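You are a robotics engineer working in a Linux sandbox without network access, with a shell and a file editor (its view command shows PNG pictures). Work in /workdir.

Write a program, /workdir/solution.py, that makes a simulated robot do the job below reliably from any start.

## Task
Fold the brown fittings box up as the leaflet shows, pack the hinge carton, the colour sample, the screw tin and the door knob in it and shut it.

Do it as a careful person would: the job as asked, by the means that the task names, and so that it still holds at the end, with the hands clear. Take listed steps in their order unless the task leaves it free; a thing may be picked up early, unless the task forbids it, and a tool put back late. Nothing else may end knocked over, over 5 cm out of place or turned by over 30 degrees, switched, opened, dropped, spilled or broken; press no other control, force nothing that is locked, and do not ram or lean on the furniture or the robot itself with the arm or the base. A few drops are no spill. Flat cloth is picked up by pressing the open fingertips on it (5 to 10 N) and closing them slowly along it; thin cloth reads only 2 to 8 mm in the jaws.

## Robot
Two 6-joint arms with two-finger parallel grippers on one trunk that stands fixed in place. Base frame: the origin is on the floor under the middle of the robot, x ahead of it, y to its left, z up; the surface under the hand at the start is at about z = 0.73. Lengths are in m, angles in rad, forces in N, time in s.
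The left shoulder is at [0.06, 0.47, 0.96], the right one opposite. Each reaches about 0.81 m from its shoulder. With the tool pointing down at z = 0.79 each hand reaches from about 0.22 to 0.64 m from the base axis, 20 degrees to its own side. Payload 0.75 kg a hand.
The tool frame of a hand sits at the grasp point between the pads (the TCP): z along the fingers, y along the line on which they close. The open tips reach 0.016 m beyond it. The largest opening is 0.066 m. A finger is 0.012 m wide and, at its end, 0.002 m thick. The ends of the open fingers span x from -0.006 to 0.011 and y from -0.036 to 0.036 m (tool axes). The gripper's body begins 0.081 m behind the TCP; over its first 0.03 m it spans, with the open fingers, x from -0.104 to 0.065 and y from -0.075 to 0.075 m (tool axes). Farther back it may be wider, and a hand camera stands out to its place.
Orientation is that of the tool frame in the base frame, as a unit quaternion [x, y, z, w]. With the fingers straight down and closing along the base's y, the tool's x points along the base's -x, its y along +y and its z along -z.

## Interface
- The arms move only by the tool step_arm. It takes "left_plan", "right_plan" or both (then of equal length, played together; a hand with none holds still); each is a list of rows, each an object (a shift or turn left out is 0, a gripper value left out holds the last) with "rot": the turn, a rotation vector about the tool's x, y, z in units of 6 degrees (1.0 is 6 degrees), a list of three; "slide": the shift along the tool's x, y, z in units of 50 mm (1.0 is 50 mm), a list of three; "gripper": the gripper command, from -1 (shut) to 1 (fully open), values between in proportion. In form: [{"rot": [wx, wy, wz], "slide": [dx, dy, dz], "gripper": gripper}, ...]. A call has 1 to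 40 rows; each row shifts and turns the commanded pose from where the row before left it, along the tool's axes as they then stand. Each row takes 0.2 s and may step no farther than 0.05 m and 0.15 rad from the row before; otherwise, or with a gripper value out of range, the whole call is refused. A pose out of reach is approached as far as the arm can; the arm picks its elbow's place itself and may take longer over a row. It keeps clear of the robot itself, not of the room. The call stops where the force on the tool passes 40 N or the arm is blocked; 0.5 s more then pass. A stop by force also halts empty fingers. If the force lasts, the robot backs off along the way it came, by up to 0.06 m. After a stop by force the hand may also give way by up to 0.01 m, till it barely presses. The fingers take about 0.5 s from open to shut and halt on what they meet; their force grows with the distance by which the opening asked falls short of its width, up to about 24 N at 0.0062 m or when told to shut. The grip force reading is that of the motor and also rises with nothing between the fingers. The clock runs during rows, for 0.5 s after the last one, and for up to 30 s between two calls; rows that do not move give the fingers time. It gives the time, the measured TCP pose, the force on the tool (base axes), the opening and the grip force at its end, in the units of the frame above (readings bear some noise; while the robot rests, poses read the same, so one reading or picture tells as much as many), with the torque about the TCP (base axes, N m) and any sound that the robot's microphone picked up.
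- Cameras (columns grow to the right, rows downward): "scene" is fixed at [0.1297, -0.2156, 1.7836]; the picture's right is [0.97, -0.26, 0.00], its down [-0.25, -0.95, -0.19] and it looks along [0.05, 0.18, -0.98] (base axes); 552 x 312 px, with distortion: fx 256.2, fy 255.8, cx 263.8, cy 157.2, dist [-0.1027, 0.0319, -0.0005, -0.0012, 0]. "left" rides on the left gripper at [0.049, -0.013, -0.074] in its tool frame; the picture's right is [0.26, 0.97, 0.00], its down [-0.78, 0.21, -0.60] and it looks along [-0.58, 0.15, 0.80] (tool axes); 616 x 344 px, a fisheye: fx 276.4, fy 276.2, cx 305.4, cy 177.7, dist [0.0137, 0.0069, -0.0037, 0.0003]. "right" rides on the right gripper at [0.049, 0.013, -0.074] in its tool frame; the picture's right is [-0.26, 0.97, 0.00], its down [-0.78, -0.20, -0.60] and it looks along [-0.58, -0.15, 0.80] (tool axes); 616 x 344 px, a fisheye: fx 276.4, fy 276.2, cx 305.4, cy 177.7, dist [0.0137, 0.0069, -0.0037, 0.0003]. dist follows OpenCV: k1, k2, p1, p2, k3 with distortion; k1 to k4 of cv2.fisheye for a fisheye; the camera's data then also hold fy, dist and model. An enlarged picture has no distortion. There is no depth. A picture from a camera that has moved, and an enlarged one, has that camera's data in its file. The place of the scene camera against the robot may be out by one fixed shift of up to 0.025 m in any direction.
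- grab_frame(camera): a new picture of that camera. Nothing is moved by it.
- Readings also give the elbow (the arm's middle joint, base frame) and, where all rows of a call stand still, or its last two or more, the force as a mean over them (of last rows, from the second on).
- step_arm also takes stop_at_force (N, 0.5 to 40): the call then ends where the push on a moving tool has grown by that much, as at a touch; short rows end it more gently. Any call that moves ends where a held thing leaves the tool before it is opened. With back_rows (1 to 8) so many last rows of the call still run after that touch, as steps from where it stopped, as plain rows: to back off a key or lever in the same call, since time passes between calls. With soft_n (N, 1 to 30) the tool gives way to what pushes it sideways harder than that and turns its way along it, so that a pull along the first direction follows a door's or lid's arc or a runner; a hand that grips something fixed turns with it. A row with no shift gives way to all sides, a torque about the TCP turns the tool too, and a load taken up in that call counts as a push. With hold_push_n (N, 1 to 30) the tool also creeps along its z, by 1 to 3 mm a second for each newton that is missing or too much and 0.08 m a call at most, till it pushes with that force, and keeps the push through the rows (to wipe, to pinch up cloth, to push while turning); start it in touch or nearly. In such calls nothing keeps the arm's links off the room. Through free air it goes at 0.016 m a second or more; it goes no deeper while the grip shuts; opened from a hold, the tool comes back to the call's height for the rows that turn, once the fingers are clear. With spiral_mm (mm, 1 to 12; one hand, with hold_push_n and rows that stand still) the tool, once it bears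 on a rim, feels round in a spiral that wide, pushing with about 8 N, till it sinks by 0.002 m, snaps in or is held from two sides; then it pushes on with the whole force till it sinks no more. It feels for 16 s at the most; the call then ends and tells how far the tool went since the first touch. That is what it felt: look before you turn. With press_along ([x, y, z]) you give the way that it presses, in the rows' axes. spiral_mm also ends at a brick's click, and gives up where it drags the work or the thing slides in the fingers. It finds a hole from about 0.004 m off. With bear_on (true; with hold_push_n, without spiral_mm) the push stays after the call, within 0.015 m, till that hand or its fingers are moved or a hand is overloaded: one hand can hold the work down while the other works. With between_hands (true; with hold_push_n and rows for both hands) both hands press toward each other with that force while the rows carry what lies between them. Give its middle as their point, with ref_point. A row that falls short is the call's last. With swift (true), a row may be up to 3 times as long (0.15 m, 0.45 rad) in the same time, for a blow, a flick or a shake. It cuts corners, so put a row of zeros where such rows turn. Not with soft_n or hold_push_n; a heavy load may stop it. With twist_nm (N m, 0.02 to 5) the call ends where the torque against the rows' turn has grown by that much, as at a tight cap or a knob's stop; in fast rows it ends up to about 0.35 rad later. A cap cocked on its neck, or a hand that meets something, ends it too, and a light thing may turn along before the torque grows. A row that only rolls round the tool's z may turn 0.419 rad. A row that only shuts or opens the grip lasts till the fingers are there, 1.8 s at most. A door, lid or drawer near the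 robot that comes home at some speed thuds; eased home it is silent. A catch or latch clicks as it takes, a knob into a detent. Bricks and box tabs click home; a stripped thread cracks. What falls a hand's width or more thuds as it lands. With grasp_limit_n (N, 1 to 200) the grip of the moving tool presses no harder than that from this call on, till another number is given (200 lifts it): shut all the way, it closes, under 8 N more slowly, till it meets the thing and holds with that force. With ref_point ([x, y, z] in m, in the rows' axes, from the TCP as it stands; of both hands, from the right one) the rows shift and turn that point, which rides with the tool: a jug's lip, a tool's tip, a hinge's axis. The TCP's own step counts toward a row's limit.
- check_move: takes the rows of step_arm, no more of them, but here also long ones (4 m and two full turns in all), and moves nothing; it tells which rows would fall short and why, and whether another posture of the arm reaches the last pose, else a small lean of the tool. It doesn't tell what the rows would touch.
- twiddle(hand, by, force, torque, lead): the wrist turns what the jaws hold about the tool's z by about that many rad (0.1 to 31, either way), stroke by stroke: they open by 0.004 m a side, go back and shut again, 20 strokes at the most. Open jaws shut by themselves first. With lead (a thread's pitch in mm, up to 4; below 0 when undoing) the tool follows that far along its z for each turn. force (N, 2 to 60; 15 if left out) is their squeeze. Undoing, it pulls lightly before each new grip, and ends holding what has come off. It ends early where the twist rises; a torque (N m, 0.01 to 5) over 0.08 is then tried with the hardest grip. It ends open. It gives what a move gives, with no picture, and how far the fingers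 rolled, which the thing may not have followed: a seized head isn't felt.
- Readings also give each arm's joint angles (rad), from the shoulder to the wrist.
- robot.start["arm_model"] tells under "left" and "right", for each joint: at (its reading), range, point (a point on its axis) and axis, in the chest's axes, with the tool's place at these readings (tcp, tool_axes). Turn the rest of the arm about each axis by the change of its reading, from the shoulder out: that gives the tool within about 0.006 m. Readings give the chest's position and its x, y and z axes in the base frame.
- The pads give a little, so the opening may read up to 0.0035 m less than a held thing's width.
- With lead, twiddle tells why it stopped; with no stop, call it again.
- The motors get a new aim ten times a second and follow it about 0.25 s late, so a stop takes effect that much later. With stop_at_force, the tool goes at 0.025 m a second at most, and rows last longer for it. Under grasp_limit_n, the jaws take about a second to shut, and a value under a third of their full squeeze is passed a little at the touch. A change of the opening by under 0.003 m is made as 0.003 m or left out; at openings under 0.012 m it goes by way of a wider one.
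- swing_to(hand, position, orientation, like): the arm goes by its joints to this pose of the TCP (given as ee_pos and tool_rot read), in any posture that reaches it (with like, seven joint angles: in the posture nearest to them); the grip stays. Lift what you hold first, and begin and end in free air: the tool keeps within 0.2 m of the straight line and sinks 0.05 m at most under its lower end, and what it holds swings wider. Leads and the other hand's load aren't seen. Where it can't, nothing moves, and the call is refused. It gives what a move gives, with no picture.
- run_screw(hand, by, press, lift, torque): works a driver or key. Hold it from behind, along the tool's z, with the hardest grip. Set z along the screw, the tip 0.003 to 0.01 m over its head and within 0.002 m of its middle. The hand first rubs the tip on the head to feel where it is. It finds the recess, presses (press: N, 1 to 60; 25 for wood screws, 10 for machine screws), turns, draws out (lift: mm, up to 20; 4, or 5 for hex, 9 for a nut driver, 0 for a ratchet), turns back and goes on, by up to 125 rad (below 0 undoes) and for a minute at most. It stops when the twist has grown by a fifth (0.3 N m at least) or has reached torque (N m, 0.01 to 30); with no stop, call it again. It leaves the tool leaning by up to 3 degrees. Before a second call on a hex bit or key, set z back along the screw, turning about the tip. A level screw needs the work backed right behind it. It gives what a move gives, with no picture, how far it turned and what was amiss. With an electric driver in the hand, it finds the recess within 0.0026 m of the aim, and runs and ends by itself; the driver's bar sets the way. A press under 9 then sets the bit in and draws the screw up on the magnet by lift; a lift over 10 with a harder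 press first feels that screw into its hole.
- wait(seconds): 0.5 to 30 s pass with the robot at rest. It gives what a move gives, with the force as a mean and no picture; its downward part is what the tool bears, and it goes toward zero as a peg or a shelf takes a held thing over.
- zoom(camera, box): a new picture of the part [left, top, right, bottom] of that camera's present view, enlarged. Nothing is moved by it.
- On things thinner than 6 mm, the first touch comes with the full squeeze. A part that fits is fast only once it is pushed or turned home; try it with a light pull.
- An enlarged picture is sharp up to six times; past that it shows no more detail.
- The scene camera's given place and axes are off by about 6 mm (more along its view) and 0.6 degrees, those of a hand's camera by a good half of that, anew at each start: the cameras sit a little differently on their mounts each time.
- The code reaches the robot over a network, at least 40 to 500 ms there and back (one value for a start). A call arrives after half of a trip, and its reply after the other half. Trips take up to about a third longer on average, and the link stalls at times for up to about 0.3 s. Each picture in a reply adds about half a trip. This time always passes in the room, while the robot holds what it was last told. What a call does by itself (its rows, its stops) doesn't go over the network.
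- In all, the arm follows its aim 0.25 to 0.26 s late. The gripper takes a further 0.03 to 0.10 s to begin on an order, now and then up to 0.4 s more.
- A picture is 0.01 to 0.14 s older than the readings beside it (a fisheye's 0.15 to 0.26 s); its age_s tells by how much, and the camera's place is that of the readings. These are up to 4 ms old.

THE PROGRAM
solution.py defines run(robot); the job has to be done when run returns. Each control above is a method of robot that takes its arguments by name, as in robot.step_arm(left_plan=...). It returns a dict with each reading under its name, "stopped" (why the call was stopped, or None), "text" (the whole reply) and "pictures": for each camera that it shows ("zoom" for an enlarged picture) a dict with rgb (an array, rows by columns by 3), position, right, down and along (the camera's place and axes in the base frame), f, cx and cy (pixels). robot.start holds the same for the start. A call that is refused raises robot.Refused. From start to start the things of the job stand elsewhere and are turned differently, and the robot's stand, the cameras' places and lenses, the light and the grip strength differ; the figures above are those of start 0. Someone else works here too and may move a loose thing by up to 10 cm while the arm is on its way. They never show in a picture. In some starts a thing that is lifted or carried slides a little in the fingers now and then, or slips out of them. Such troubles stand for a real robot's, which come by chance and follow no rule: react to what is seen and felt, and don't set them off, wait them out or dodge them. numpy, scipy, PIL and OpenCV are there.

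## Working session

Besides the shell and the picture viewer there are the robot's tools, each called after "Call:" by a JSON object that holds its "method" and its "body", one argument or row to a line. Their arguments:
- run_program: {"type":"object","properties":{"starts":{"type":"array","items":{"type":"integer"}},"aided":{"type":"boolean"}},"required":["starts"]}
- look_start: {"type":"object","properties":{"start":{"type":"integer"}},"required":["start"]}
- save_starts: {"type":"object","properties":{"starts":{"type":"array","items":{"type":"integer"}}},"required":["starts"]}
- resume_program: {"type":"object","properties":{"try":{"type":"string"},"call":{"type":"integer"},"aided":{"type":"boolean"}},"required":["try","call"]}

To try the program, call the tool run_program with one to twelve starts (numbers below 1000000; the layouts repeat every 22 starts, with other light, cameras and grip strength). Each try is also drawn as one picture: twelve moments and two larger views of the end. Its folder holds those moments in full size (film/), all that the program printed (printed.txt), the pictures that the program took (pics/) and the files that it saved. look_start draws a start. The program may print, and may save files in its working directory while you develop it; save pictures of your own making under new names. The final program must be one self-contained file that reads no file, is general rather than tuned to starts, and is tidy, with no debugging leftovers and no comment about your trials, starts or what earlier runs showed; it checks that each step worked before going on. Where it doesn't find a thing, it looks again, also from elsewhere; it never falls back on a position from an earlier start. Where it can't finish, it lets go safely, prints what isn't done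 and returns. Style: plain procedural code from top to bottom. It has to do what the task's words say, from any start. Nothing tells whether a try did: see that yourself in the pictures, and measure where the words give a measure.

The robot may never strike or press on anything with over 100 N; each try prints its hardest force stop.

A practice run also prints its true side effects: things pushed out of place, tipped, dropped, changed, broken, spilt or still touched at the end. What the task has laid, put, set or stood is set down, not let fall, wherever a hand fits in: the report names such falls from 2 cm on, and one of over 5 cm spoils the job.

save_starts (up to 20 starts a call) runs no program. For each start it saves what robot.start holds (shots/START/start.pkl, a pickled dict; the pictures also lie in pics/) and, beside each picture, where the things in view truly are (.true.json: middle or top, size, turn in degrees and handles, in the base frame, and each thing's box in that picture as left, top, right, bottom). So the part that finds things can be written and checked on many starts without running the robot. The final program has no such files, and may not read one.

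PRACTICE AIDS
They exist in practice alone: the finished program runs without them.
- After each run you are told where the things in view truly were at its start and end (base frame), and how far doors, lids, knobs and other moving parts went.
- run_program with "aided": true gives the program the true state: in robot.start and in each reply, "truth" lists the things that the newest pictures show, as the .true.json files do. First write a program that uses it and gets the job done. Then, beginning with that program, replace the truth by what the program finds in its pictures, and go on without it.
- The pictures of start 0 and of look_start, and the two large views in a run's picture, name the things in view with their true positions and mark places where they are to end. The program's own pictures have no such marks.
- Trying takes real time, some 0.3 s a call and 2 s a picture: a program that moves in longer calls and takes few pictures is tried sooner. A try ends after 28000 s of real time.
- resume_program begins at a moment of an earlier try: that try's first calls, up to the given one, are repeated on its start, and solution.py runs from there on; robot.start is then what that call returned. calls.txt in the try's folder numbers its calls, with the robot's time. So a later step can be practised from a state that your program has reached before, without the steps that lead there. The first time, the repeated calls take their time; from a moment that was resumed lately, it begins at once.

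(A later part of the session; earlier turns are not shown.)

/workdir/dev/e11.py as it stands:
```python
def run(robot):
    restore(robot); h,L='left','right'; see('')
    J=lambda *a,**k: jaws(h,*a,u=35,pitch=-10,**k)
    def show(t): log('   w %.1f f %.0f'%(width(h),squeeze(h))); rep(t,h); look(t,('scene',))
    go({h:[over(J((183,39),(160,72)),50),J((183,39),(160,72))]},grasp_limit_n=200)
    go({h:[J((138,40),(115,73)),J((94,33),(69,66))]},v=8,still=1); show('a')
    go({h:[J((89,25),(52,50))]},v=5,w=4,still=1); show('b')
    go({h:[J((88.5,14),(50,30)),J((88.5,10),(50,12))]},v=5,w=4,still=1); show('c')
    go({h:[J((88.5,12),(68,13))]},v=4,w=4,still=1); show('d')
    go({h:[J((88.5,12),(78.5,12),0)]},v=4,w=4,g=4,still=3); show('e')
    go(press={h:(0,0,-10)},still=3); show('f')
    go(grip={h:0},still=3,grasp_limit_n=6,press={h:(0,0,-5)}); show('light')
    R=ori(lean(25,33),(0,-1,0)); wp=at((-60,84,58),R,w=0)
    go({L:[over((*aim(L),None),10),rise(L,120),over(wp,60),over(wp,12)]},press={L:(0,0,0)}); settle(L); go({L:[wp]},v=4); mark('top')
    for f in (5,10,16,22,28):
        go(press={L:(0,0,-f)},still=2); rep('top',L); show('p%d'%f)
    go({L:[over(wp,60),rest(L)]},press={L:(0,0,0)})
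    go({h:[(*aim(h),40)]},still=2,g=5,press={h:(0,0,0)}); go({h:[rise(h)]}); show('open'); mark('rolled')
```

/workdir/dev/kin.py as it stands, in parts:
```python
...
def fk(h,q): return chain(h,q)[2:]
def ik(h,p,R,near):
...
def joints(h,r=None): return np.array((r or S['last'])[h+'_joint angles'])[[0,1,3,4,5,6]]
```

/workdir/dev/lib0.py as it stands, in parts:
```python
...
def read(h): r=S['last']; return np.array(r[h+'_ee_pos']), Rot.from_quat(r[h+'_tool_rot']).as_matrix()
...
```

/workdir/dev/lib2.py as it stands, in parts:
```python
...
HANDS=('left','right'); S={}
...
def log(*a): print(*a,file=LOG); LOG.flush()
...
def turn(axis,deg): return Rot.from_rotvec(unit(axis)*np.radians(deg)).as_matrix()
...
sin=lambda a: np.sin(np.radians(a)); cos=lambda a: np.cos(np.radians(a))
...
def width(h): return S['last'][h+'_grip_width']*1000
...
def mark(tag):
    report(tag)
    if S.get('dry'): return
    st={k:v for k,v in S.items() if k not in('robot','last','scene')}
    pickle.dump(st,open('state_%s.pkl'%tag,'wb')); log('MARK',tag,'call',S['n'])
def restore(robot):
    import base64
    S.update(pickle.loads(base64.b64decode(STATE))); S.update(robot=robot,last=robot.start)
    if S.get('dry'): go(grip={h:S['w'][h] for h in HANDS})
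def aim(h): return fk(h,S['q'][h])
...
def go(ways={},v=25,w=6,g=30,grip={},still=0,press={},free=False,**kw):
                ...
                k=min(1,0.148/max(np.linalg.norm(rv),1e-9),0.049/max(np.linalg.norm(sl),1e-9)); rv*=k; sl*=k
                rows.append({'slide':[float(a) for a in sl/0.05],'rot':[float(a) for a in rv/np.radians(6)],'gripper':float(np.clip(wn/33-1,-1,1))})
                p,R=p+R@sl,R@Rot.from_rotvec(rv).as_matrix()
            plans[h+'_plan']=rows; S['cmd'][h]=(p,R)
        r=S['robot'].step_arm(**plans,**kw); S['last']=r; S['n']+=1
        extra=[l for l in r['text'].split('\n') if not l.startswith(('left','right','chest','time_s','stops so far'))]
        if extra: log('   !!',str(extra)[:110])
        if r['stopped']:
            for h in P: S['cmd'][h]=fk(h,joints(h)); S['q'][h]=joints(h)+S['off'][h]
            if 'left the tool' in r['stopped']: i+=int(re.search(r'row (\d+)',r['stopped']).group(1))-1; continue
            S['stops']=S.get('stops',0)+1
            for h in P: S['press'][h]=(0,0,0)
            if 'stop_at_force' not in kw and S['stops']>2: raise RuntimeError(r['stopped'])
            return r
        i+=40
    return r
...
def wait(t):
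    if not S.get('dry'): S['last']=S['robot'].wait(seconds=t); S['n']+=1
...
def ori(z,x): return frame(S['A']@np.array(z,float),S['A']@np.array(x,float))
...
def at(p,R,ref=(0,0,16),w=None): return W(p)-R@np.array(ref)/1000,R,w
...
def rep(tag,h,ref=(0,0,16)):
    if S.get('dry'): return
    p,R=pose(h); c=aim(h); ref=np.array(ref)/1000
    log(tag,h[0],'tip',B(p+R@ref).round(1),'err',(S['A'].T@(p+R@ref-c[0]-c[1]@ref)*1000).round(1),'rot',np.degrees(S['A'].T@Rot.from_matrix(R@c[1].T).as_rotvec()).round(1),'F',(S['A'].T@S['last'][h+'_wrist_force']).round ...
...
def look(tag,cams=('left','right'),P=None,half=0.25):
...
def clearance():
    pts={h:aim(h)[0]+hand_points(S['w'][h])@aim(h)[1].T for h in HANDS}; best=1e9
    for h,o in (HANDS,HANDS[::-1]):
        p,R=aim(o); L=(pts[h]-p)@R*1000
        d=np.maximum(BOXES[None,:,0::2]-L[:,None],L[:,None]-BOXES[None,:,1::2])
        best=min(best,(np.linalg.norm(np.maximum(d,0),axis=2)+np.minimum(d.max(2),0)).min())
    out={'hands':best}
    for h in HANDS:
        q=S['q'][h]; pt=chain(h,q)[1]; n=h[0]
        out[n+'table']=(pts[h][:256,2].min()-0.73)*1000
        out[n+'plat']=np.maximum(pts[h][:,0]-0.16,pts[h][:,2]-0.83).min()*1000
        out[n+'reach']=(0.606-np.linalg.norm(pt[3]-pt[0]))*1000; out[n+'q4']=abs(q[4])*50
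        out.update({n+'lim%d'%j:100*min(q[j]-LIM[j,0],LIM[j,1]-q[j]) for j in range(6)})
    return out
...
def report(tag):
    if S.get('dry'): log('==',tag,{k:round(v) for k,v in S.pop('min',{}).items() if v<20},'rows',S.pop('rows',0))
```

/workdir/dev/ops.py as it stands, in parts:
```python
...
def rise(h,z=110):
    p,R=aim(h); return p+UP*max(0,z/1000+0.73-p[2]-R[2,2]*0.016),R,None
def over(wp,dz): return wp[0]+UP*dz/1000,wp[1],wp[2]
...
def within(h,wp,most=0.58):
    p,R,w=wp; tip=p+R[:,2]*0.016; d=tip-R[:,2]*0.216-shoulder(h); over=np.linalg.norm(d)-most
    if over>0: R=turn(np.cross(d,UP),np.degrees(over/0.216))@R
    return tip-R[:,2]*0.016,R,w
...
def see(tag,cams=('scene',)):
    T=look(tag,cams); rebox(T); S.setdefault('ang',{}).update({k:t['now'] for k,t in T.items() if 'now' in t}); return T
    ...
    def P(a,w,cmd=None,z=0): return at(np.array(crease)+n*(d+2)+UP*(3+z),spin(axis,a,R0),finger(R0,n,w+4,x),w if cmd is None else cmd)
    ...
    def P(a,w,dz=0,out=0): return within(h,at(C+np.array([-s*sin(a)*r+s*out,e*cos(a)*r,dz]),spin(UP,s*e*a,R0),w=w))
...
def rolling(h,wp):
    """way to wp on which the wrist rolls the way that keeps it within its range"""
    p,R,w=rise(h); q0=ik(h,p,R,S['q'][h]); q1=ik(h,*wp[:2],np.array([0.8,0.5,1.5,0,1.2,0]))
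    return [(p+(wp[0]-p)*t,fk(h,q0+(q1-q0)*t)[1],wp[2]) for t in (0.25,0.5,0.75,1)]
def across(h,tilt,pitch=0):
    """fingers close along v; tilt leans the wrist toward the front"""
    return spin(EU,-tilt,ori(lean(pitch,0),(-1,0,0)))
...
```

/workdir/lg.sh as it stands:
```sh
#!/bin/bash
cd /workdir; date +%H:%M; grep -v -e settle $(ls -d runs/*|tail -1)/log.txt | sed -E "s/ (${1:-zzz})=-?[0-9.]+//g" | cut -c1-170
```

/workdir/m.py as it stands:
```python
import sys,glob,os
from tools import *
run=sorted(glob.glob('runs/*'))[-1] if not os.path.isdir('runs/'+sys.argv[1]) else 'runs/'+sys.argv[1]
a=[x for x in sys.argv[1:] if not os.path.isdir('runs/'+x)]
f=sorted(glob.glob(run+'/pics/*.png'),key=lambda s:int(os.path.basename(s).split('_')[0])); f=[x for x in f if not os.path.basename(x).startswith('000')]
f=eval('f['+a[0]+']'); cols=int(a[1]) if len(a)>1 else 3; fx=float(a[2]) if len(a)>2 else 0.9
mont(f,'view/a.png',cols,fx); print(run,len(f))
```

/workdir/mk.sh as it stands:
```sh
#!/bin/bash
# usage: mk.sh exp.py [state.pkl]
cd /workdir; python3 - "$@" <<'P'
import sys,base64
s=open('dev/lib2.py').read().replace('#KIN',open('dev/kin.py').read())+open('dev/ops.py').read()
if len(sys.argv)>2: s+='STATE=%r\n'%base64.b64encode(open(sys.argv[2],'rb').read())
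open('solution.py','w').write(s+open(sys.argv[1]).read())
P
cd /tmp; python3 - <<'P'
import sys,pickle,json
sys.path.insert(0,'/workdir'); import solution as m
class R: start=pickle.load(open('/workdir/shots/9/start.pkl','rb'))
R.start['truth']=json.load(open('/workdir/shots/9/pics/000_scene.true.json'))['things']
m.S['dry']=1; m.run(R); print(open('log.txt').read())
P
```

```bash
cd /workdir && python3 - <<'P'
s=open('dev/lib2.py').read()
s=s.replace("""            for h in P: S['cmd'][h]=fk(h,joints(h)); S['q'][h]=joints(h)+S['off'][h]
""","""            for h in HANDS:
                S['cmd'][h]=fk(h,joints(h))
                if h in P: S['q'][h]=joints(h)+S['off'][h]
                else: P[h]=[(*aim(h),S['w'][h])]*n
""")
open('dev/lib2.py','w').write(s)
s=open('dev/e11.py').read()
s=s.replace("""    go({h:[over(J((183,39),(160,72)),50),J((183,39),(160,72))]},grasp_limit_n=200)
    go({h:[J((138,40),(115,73)),""","""    go({h:[over(J((213,19),(190,52)),70),J((213,19),(190,52))]},grasp_limit_n=200)
    go({h:[J((163,23),(140,56)),J((138,33),(115,66)),""")
s=s.replace("""J((88.5,14),(50,30)),J((88.5,10),(50,12))]},v=5,w=4,still=1); show('c')""","""J((88.5,19),(50,32)),J((88.5,15),(50,18))]},v=5,w=4,still=1); show('c')
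    go({h:[J((88.5,12),(42,16)),J((88.5,10),(42,11))]},v=4,w=4,still=1); show('c')""")
open('dev/e11.py','w').write(s)
P
./mk.sh dev/e11.py runs/046_start9/state_lifted.pkl | grep -e == -e jump -e Err -e File
```

```text
== top {'hands': 14, 'llim1': 14, 'rq4': 15} rows 90
== rolled {'hands': 14, 'llim1': 19, 'rq4': 20} rows 45
```

Call:
{"method": "resume_program", "body": {
  "try": "046_start9",
  "call": 290,
  "aided": true
}}

```text
start 9: the program ran to its end; ended at 592 s after 35 calls; force stops 0; side effects: none; picture: runs/049_start9/film.png
truly, at the start (base frame, m): brown fittings box middle [0.454, 0.073, 0.731], turned -175.0 degrees; hinge carton middle [0.514, -0.366, 0.741], turned 147.0 degrees; brown fittings box inside top [0.455, 0.072, 0.733], turned -175.0 degrees; colour sample middle [0.332, -0.374, 0.739], turned 44.0 degrees; screw tin middle [0.626, 0.203, 0.74], turned -38.0 degrees; door knob middle [0.569, 0.41, 0.741], turned 113.0 degrees; brown fittings box right front ear middle [0.328, 0.175, 0.731], turned to -0.0 degrees (shut 90.0, open 0.0); brown fittings box front wall middle [0.444, 0.185, 0.731], turned to -0.0 degrees (shut 90.0, open 0.0); brown fittings box wall top middle [0.442, 0.214, 0.731], turned to -0.0 degrees (shut 90.0, open 0.0); brown fittings box inner wall middle [0.439, 0.242, 0.731], turned to -0.0 degrees (shut 90.0, open 0.0); brown fittings box right lid wing middle [0.368, -0.158, 0.731], turned to 0.0 degrees (shut 90.0, open 0.0); brown fittings box right side middle [0.338, 0.063, 0.731], turned to 0.0 degrees (shut 90.0, open 0.0); brown fittings box lid middle [0.474, -0.145, 0.731], turned to 0.0 degrees (shut 90.0, open 0.0); brown fittings box right back ear middle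 [0.348, -0.048, 0.731], turned to 0.0 degrees (shut 90.0, open 0.0); brown fittings box lid flap middle [0.483, -0.247, 0.731], turned to 0.0 degrees (shut 90.0, open 0.0); brown fittings box back wall middle [0.464, -0.038, 0.731], turned to -0.0 degrees (shut 90.0, open 0.0)
truly, at the end (base frame, m): brown fittings box middle [0.405, 0.015, 0.732], turned 175.0 degrees; hinge carton middle [0.514, -0.366, 0.741], turned 147.0 degrees; brown fittings box inside top [0.405, 0.013, 0.733], turned 175.0 degrees; colour sample middle [0.332, -0.374, 0.739], turned 44.0 degrees; screw tin middle [0.626, 0.203, 0.74], turned -38.0 degrees; door knob middle [0.569, 0.41, 0.741], turned 113.0 degrees; brown fittings box wall top middle [0.411, 0.098, 0.783], turned to 86.0 degrees (shut 90.0, open 0.0); brown fittings box left front ear middle [0.473, 0.093, 0.757], turned to 89.6 degrees (shut 90.0, open 0.0); brown fittings box inner wall middle [0.411, 0.095, 0.758], turned to 93.1 degrees (shut 90.0, open 0.0); brown fittings box front wall middle [0.412, 0.102, 0.757], turned to 89.5 degrees (shut 90.0, open 0.0); brown fittings box right front ear middle [0.349, 0.103, 0.757], turned to 89.6 degrees (shut 90.0, open 0.0); brown fittings box left side middle [0.496, 0.008, 0.757], turned to 90.0 degrees (shut 90.0, open 0.0); brown fittings box lid middle [0.387, -0.203, 0.731], turned to 0.0 degrees (shut 90.0, open 0.0); brown fittings box right side middle [0.314, 0.022, 0.757], turned to 90.0 degrees (shut 90.0, open 0.0); brown fittings box right lid wing middle [0.281, -0.198, 0.732], turned to 0.2 degrees (shut 90.0, open 0.0); brown fittings box lid flap middle [0.379, -0.306, 0.732], turned to 0.0 degrees (shut 90.0, open 0.0)
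truly, parts that move: brown fittings box right front ear turns from 90 (shut) to 0 (open) degrees: -0 at the start, -0 to 90.6 on the way, 89.6 at the end; brown fittings box front wall turns from 90 (shut) to 0 (open) degrees: -0 at the start, -0.1 to 90.5 on the way, 89.5 at the end; brown fittings box wall top turns from 90 (shut) to 0 (open) degrees: -0 at the start, -0 to 98.2 on the way, 86 at the end; brown fittings box inner wall turns from 90 (shut) to 0 (open) degrees: -0 at the start, -0 to 105.7 on the way, 93.1 at the end; brown fittings box right lid wing turns from 90 (shut) to 0 (open) degrees: 0 at the start, 0 to 0.3 on the way, 0.2 at the end; brown fittings box right side turns from 90 (shut) to 0 (open) degrees: 0 at the start, 0 to 90 on the way, 90 at the end; brown fittings box lid turns from 90 (shut) to 0 (open) degrees: 0 at the start, 0 to 0.1 on the way, 0 at the end; brown fittings box right back ear turns from 90 (shut) to 0 (open) degrees: 0 at the start, 0 to 90.9 on the way, 90.6 at the end
```

```bash
cd /workdir && ./lg.sh 'lbe|rbe|ls|rs|lfe|rfe' | grep -v ' l tip'
```

```text
01:16
#291  box [0.405, 0.015, 0.731] 175.0 0 fw=29.0 iw=5.1 wt=38.9
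   w 40.5 f 0
#294 a box [0.405, 0.015, 0.731] 175.0 0 fw=84.9 iw=7.4 wt=57.9
   w 44.6 f 0
#296 b box [0.405, 0.015, 0.731] 175.0 0 fw=90.5 iw=11.3 wt=83.0
   w 38.6 f 0
#298 c box [0.405, 0.015, 0.731] 175.0 0 fw=90.5 iw=36.3 wt=98.2
   w 47.3 f 2
#300 c box [0.405, 0.015, 0.731] 175.0 0 fw=90.4 iw=35.4 wt=97.5
   w 23.2 f 15
#302 d box [0.406, 0.015, 0.732] 175.0 1 bw=0.5 fw=88.8 iw=64.0 wt=95.9
   w 18.4 f 23
#304 e box [0.405, 0.015, 0.733] 175.0 1 bw=1.1 fw=88.7 iw=84.8 wt=81.8
   w 8.4 f 19
#306 f box [0.405, 0.015, 0.731] 175.0 0 fw=89.8 iw=105.4 wt=74.9
   w 8.4 f 18
#308 light box [0.405, 0.015, 0.731] 175.0 0 fw=89.8 iw=103.9 wt=76.4
MARK top call 311
top r tip [-58.6  85.2  56.6] err [ 1.4  1.2 -1.4] rot [ 0.3 -0.3  0. ] F [1. 2. 6.] w 0.0
   w 8.4 f 18
#313 p5 box [0.405, 0.015, 0.732] 175.0 0 fw=89.7 iw=102.4 wt=77.9
top r tip [-58.4  84.4  54.9] err [ 1.6  0.4 -3.1] rot [-0.1 -0.3  0.5] F [-1.  1. 12.] w 0.0
   w 8.4 f 18
#315 p10 box [0.405, 0.015, 0.732] 175.0 0 fw=89.7 iw=100.4 wt=80.0
   !! ['heard: click, click']
top r tip [-59.3  83.   55. ] err [ 0.7 -1.  -3. ] rot [-0.1 -0.2  0.1] F [ 2.  6. 14.] w 0.0
   w 8.4 f 19
#317 p16 box [0.405, 0.015, 0.732] 175.0 0 fw=90.3 iw=100.1 wt=80.3
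top r tip [-58.8  81.7  53.9] err [ 1.2 -2.3 -4.1] rot [-0.3 -0.1  0.1] F [ 1.  3. 20.] w 0.0
   w 8.4 f 18
#319 p22 box [0.405, 0.015, 0.731] 175.0 0 fw=90.5 iw=99.0 wt=81.5
top r tip [-58.9  81.4  53.9] err [ 1.1 -2.6 -4.1] rot [-0.4  0.2  0.2] F [ 2.  3. 26.] w 0.0
   w 8.4 f 18
#321 p28 box [0.405, 0.015, 0.731] 175.0 0 fw=90.5 iw=94.7 wt=85.8
   w 39.4 f 0
#325 open box [0.405, 0.015, 0.732] 175.0 0 fw=89.5 iw=93.1 wt=86.0
MARK rolled call 325
```

```bash
cd /workdir && cat dev/vis0.py; ls dev view; python3 m.py -1: 1 2
```

```text
import numpy as np, cv2
from scipy.spatial.transform import Rotation as Rot
from tools import project
HALF=np.array([(0,-193.5),(34,-193.5),(35,-196.5),(65,-196.5),(66,-193.5),(86,-193.5),(89,-144.4),(89,-138.5),(94.5,-138.5),(94.5,-143.5),(130.5,-143.5),(140.5,-125),(140.5,-83.3),(142.5,-83.3),(142.5,83.3),(140.5,83.3),(140.5,122),(130.5,140.5),(94.5,140.5),(94.5,137.6),(87,137.6),(87,143.5),(100,148),(112,161),(122,176),(129.5,190),(129.5,276),(87,293),(87,300.6),(82,300.6),(70.5,342),(0,342)])/1000
OUT=np.vstack([HALF[:-1],(HALF*[-1,1])[::-1][:-1]])
def samples(step=0.004):
    P,N=[],[]
    for a,b in zip(OUT,np.roll(OUT,-1,0)):
        L=np.linalg.norm(b-a)
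        if L<0.012: continue
        n=max(1,int((L-0.006)/step)); d=(b-a)/L
        for t in np.linspace(0.003,L-0.003,n+1): P.append(a+d*t); N.append([d[1],-d[0]])
    return np.c_[np.array(P),np.full(len(P),0.0026)],np.c_[np.array(N),np.zeros(len(P))]
SP,SN=samples()
def chroma(rgb):
    f=cv2.GaussianBlur(rgb.astype(np.float32),(0,0),0.7)
    return (f[...,0]-f[...,1])/(f[...,0]+f[...,1]+10), f.mean(2)
def camR(c):
    R=np.column_stack([c['right'],c['down'],c['along']]); U,_,V=np.linalg.svd(R); return U@V
def with_pose(c,p,R):
    c=dict(c); c['position']=p; c['right'],c['down'],c['along']=R.T; return c
def fit(c,o,Rb,ranges=(30,20,12,8,5,3,3,3),prior=1.0):
    ch,lum=chroma(c['rgb']); H,W=ch.shape
    P=SP@Rb.T+o; N=SN@Rb.T; p0,R0=c['position'].copy(),camR(c); x=np.zeros(6)
    cam=lambda x: with_pose(c,p0+x[:3],Rot.from_rotvec(x[3:]).as_matrix()@R0)
    dark=np.percentile(lum,75)*0.55
    for rg in ranges:
        cc=cam(x); 
        Pz=P.copy(); Pz[:,2]-=0.0026*(((cc['position']-P)*N).sum(1)>0)
        uv=project(cc,Pz); T=np.cross([0,0,1],N); t=project(cc,Pz+0.001*T)-uv; n=np.c_[t[:,1],-t[:,0]]; n/=np.linalg.norm(n,axis=1)[:,None]
        n*=np.sign(((project(cc,Pz+0.001*N)-uv)*n).sum(1))[:,None]
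        s=np.arange(-rg-3,rg+3.01,0.5); Q=(uv[:,None]+s[None,:,None]*n[:,None]).astype(np.float32)
        pr=cv2.remap(ch,Q[...,0],Q[...,1],cv2.INTER_LINEAR); pl=cv2.remap(lum,Q[...,0],Q[...,1],cv2.INTER_LINEAR,borderValue=0)
        g=pr[:,:-8]-pr[:,8:]; ok=(cv2.erode(pl,np.ones((1,13)))[:,4:-4]>dark); g=g*ok; sm=s[4:-4]
        i=np.clip(g.argmax(1),1,len(sm)-2); k=np.arange(len(i)); gm=g[k,i]
        den=g[k,i-1]-2*gm+g[k,i+1]; off=sm[i]+np.clip(0.25*(g[k,i-1]-g[k,i+1])/np.minimum(den,-1e-6),-0.5,0.5)
        good=(gm>0.045)&(((Pz-cc['position'])@cc['along'])>0.02)
        tgt=uv+off[:,None]*n
        for it in range(4):
            f=lambda x:((project(cam(x),Pz[good])-tgt[good])*n[good]).sum(1)
            r=f(x); J=np.column_stack([(f(x+e*1e-5)-r)/1e-5 for e in np.eye(6)])
            sc=max(0.5,rg/5); w=1/(1+(r/sc)**2)/sc**2
            Pr=np.diag([1/0.02**2]*3+[1/0.08**2]*3)*prior
            A=J.T@(J*w[:,None])+Pr; x=x-np.linalg.solve(A,J.T@(w*r)+Pr@x)
    r=f(x); return cam(x),x,dict(n=int((abs(r)<1).sum()),tot=int(good.sum()),rms=float(np.sqrt(np.mean(np.minimum(r**2,1)))),cov=np.linalg.inv(A),res=r,good=good,tgt=tgt)
def draw(c,o,Rb,fx=1.5):
    im=cv2.resize(c['rgb'][:,:,::-1],None,fx=fx,fy=fx)
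    for u,v in project(c,SP@Rb.T+o): cv2.circle(im,(int((u+.5)*fx),int((v+.5)*fx)),1,(0,0,255),-1)
    return im
dev:
005_start17.pkl
005_start9.pkl
an1.py
an2.py
an3.py
an4.py
an5.py
an6.py
e1.py
e10.py
e11.py
e2.py
e3.py
e4.py
e5.py
e6.py
e6b.py
e6c.py
e7.py
e8.py
e9.py
kin.py
lib0.py
lib1.py
lib2.py
ops.py
vis0.py

view:
005_start17.png
005_start9.png
a.png
b.png
grid0.png
grid1.png
leaf.png
s0_left.png
s0_right.png
s0_scene.png
runs/049_start9 1
```

View /workdir/view/a.png

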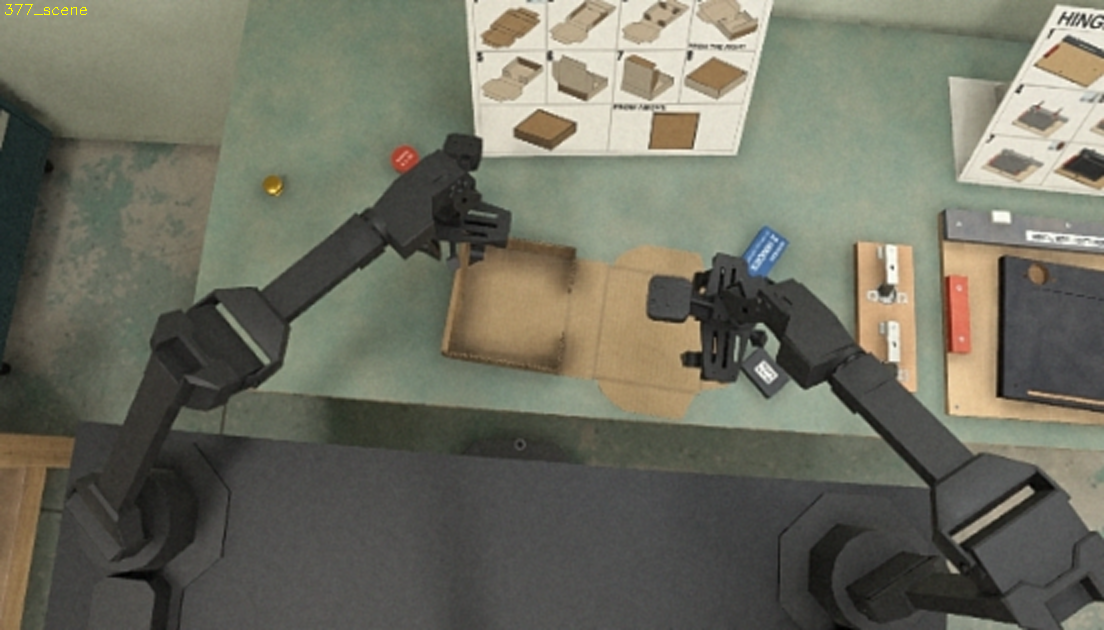

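```bash
cd /workdir && cat >> dev/ops.py <<'P'
def slope(a): return np.array([0,-cos(a),sin(a)])
def lid_point(a,b,s,c=0,f=0): return np.array([0,-86.6,1.3])+51*slope(a)+s*slope(a+b)+f*slope(a+b+c)
def tilted(p,t): c=np.array([0,87.9,0]); return c+turn(EU,-t)@(np.array(p)-c)
def front_grip(h,t,w,dz=0): return at(tilted((0,83.2,16+dz),t),across(h,t),w=w)
def flap_grip(h,a,b,c,w,f=20,t=0,off=0): return within(h,at(tilted(lid_point(a,b,163,c,f),t),across(h,a+b+c+t+off-90),w=w))
def ang(k): return S['ang'].get(k,0) if not S.get('dry') else {'back wall':50,'lid':5}.get(k,0)
def back_up(F,L,t=18):
    go({F:[rise(F),front_grip(F,0,34,70),front_grip(F,0,34)]},grasp_limit_n=200); go({F:[front_grip(F,0,0)]},g=6,still=2); log('   wall %.1f'%width(F))
    G=lambda w,f=20: flap_grip(L,-3,-2,0,w,f,t,10)
    go({L:[rise(L)]+rolling(L,over(G(60,80),40))})
    go({F:[front_grip(F,x,0) for x in np.linspace(0,t,7)[1:]]},w=3); see('tilted',(L,))
    go({L:[G(60,80),G(60)]}); go({L:[G(0)]},g=10,still=2); log('   flap %.1f'%width(L))
    n=np.linspace(0,1,13)[1:]
    go({F:[front_grip(F,t*(1-x),0) for x in n],L:[flap_grip(L,-3+33*x,-2*(1-x),0,0,20,t*(1-x),10*(1-x)) for x in n]},v=60); look('30',(F,))
    go({L:[flap_grip(L,a,0,0,0) for a in np.linspace(30,90,13)[1:]]}); wait(8); look('90',('scene',))
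    go({L:[flap_grip(L,a,0,0,0) for a in np.linspace(90,52,8)[1:]]+[flap_grip(L,52,0,0,40),flap_grip(L,52,0,0,40,90)]},g=10); see('back',('scene',L))
def wing(s,h,top=147,t=32,cone=20):
    a,b=ang('back wall'),ang('lid'); es=slope(a+b); en=slope(a+b+90); C=lid_point(a,b,124)+s*87*EU
    def P(x,w,back=0):
        out=s*EU*cos(x)+en*sin(x); z=-(es*cos(cone)+out*sin(cone))
        return at(C+t*out-z*back,ori(z,out*flip),w=w)
    best=[]
    for flip in (1,-1):
        q=ik(h,*P(0,0)[:2],np.array([0.8,0.5,1.5,0,1.2,0])); worst=abs(q[5])
        for x in range(0,top+1,8): q=ik(h,*P(x,0)[:2],q); worst=max(worst,abs(q[5]))
        best.append((worst,flip))
    flip=min(best)[1]
    go({h:rolling(h,P(0,50,100))+[P(0,50)]},w=8.4); go({h:[P(0,0)]},g=9,still=2); log('   wing %.1f'%width(h))
    go({h:[P(x,0) for x in np.linspace(0,top,22)[1:]]},w=8.4); rep('wing',h); wait(10); look('turned',('scene',))
    go({h:[P(x,0) for x in np.linspace(top,88,10)[1:]]+[P(88,26),P(88,26,100)]},w=8.4,g=10); report('wing %d'%s); see('wing',('scene',h))
def flap(h,top=105,low=28):
    a,b=ang('back wall'),ang('lid'); G=lambda a,c,w,f=24: flap_grip(h,a,b,c,w,f)
    go({h:rolling(h,G(a,0,50,110))+[G(a,0,50)]},w=8.4); go({h:[G(a,0,0)]},g=9,still=2); log('   flap %.1f'%width(h))
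    go({h:[G(a+(low-b-a)*x,top*x,0) for x in np.linspace(0,1,15)[1:]]},w=7); rep('flap',h); wait(10); look('turned',('scene',))
    go({h:[G(low-b+(a+b-low)*x,top+(62-top)*x,0) for x in np.linspace(0,1,8)[1:]]+[G(a,62,30),G(a,62,30,80)]},w=7,g=10); see('flap',('scene',h))
P
cat > dev/e12.py <<'P'
def run(robot):
    restore(robot); F,L='left','right'; see('')
    back_up(F,L); mark('back')
    wing(1,L); wing(-1,L); mark('wings'); flap(L); mark('flap')
P
./mk.sh dev/e12.py runs/049_start9/state_rolled.pkl | grep -e == -e jump -e Err -e File
```

```text
== back {} rows 93
== wing 1 {} rows 57
   jump right [-0.0053  0.1113 -0.0282 -0.603  -0.068   0.601 ]
   jump right [ 0.0178  0.0046 -0.0421  0.4309  0.0735 -0.3029]
== wing -1 {'rq4': 3} rows 61
== wings {} rows 0
== flap {} rows 51
```

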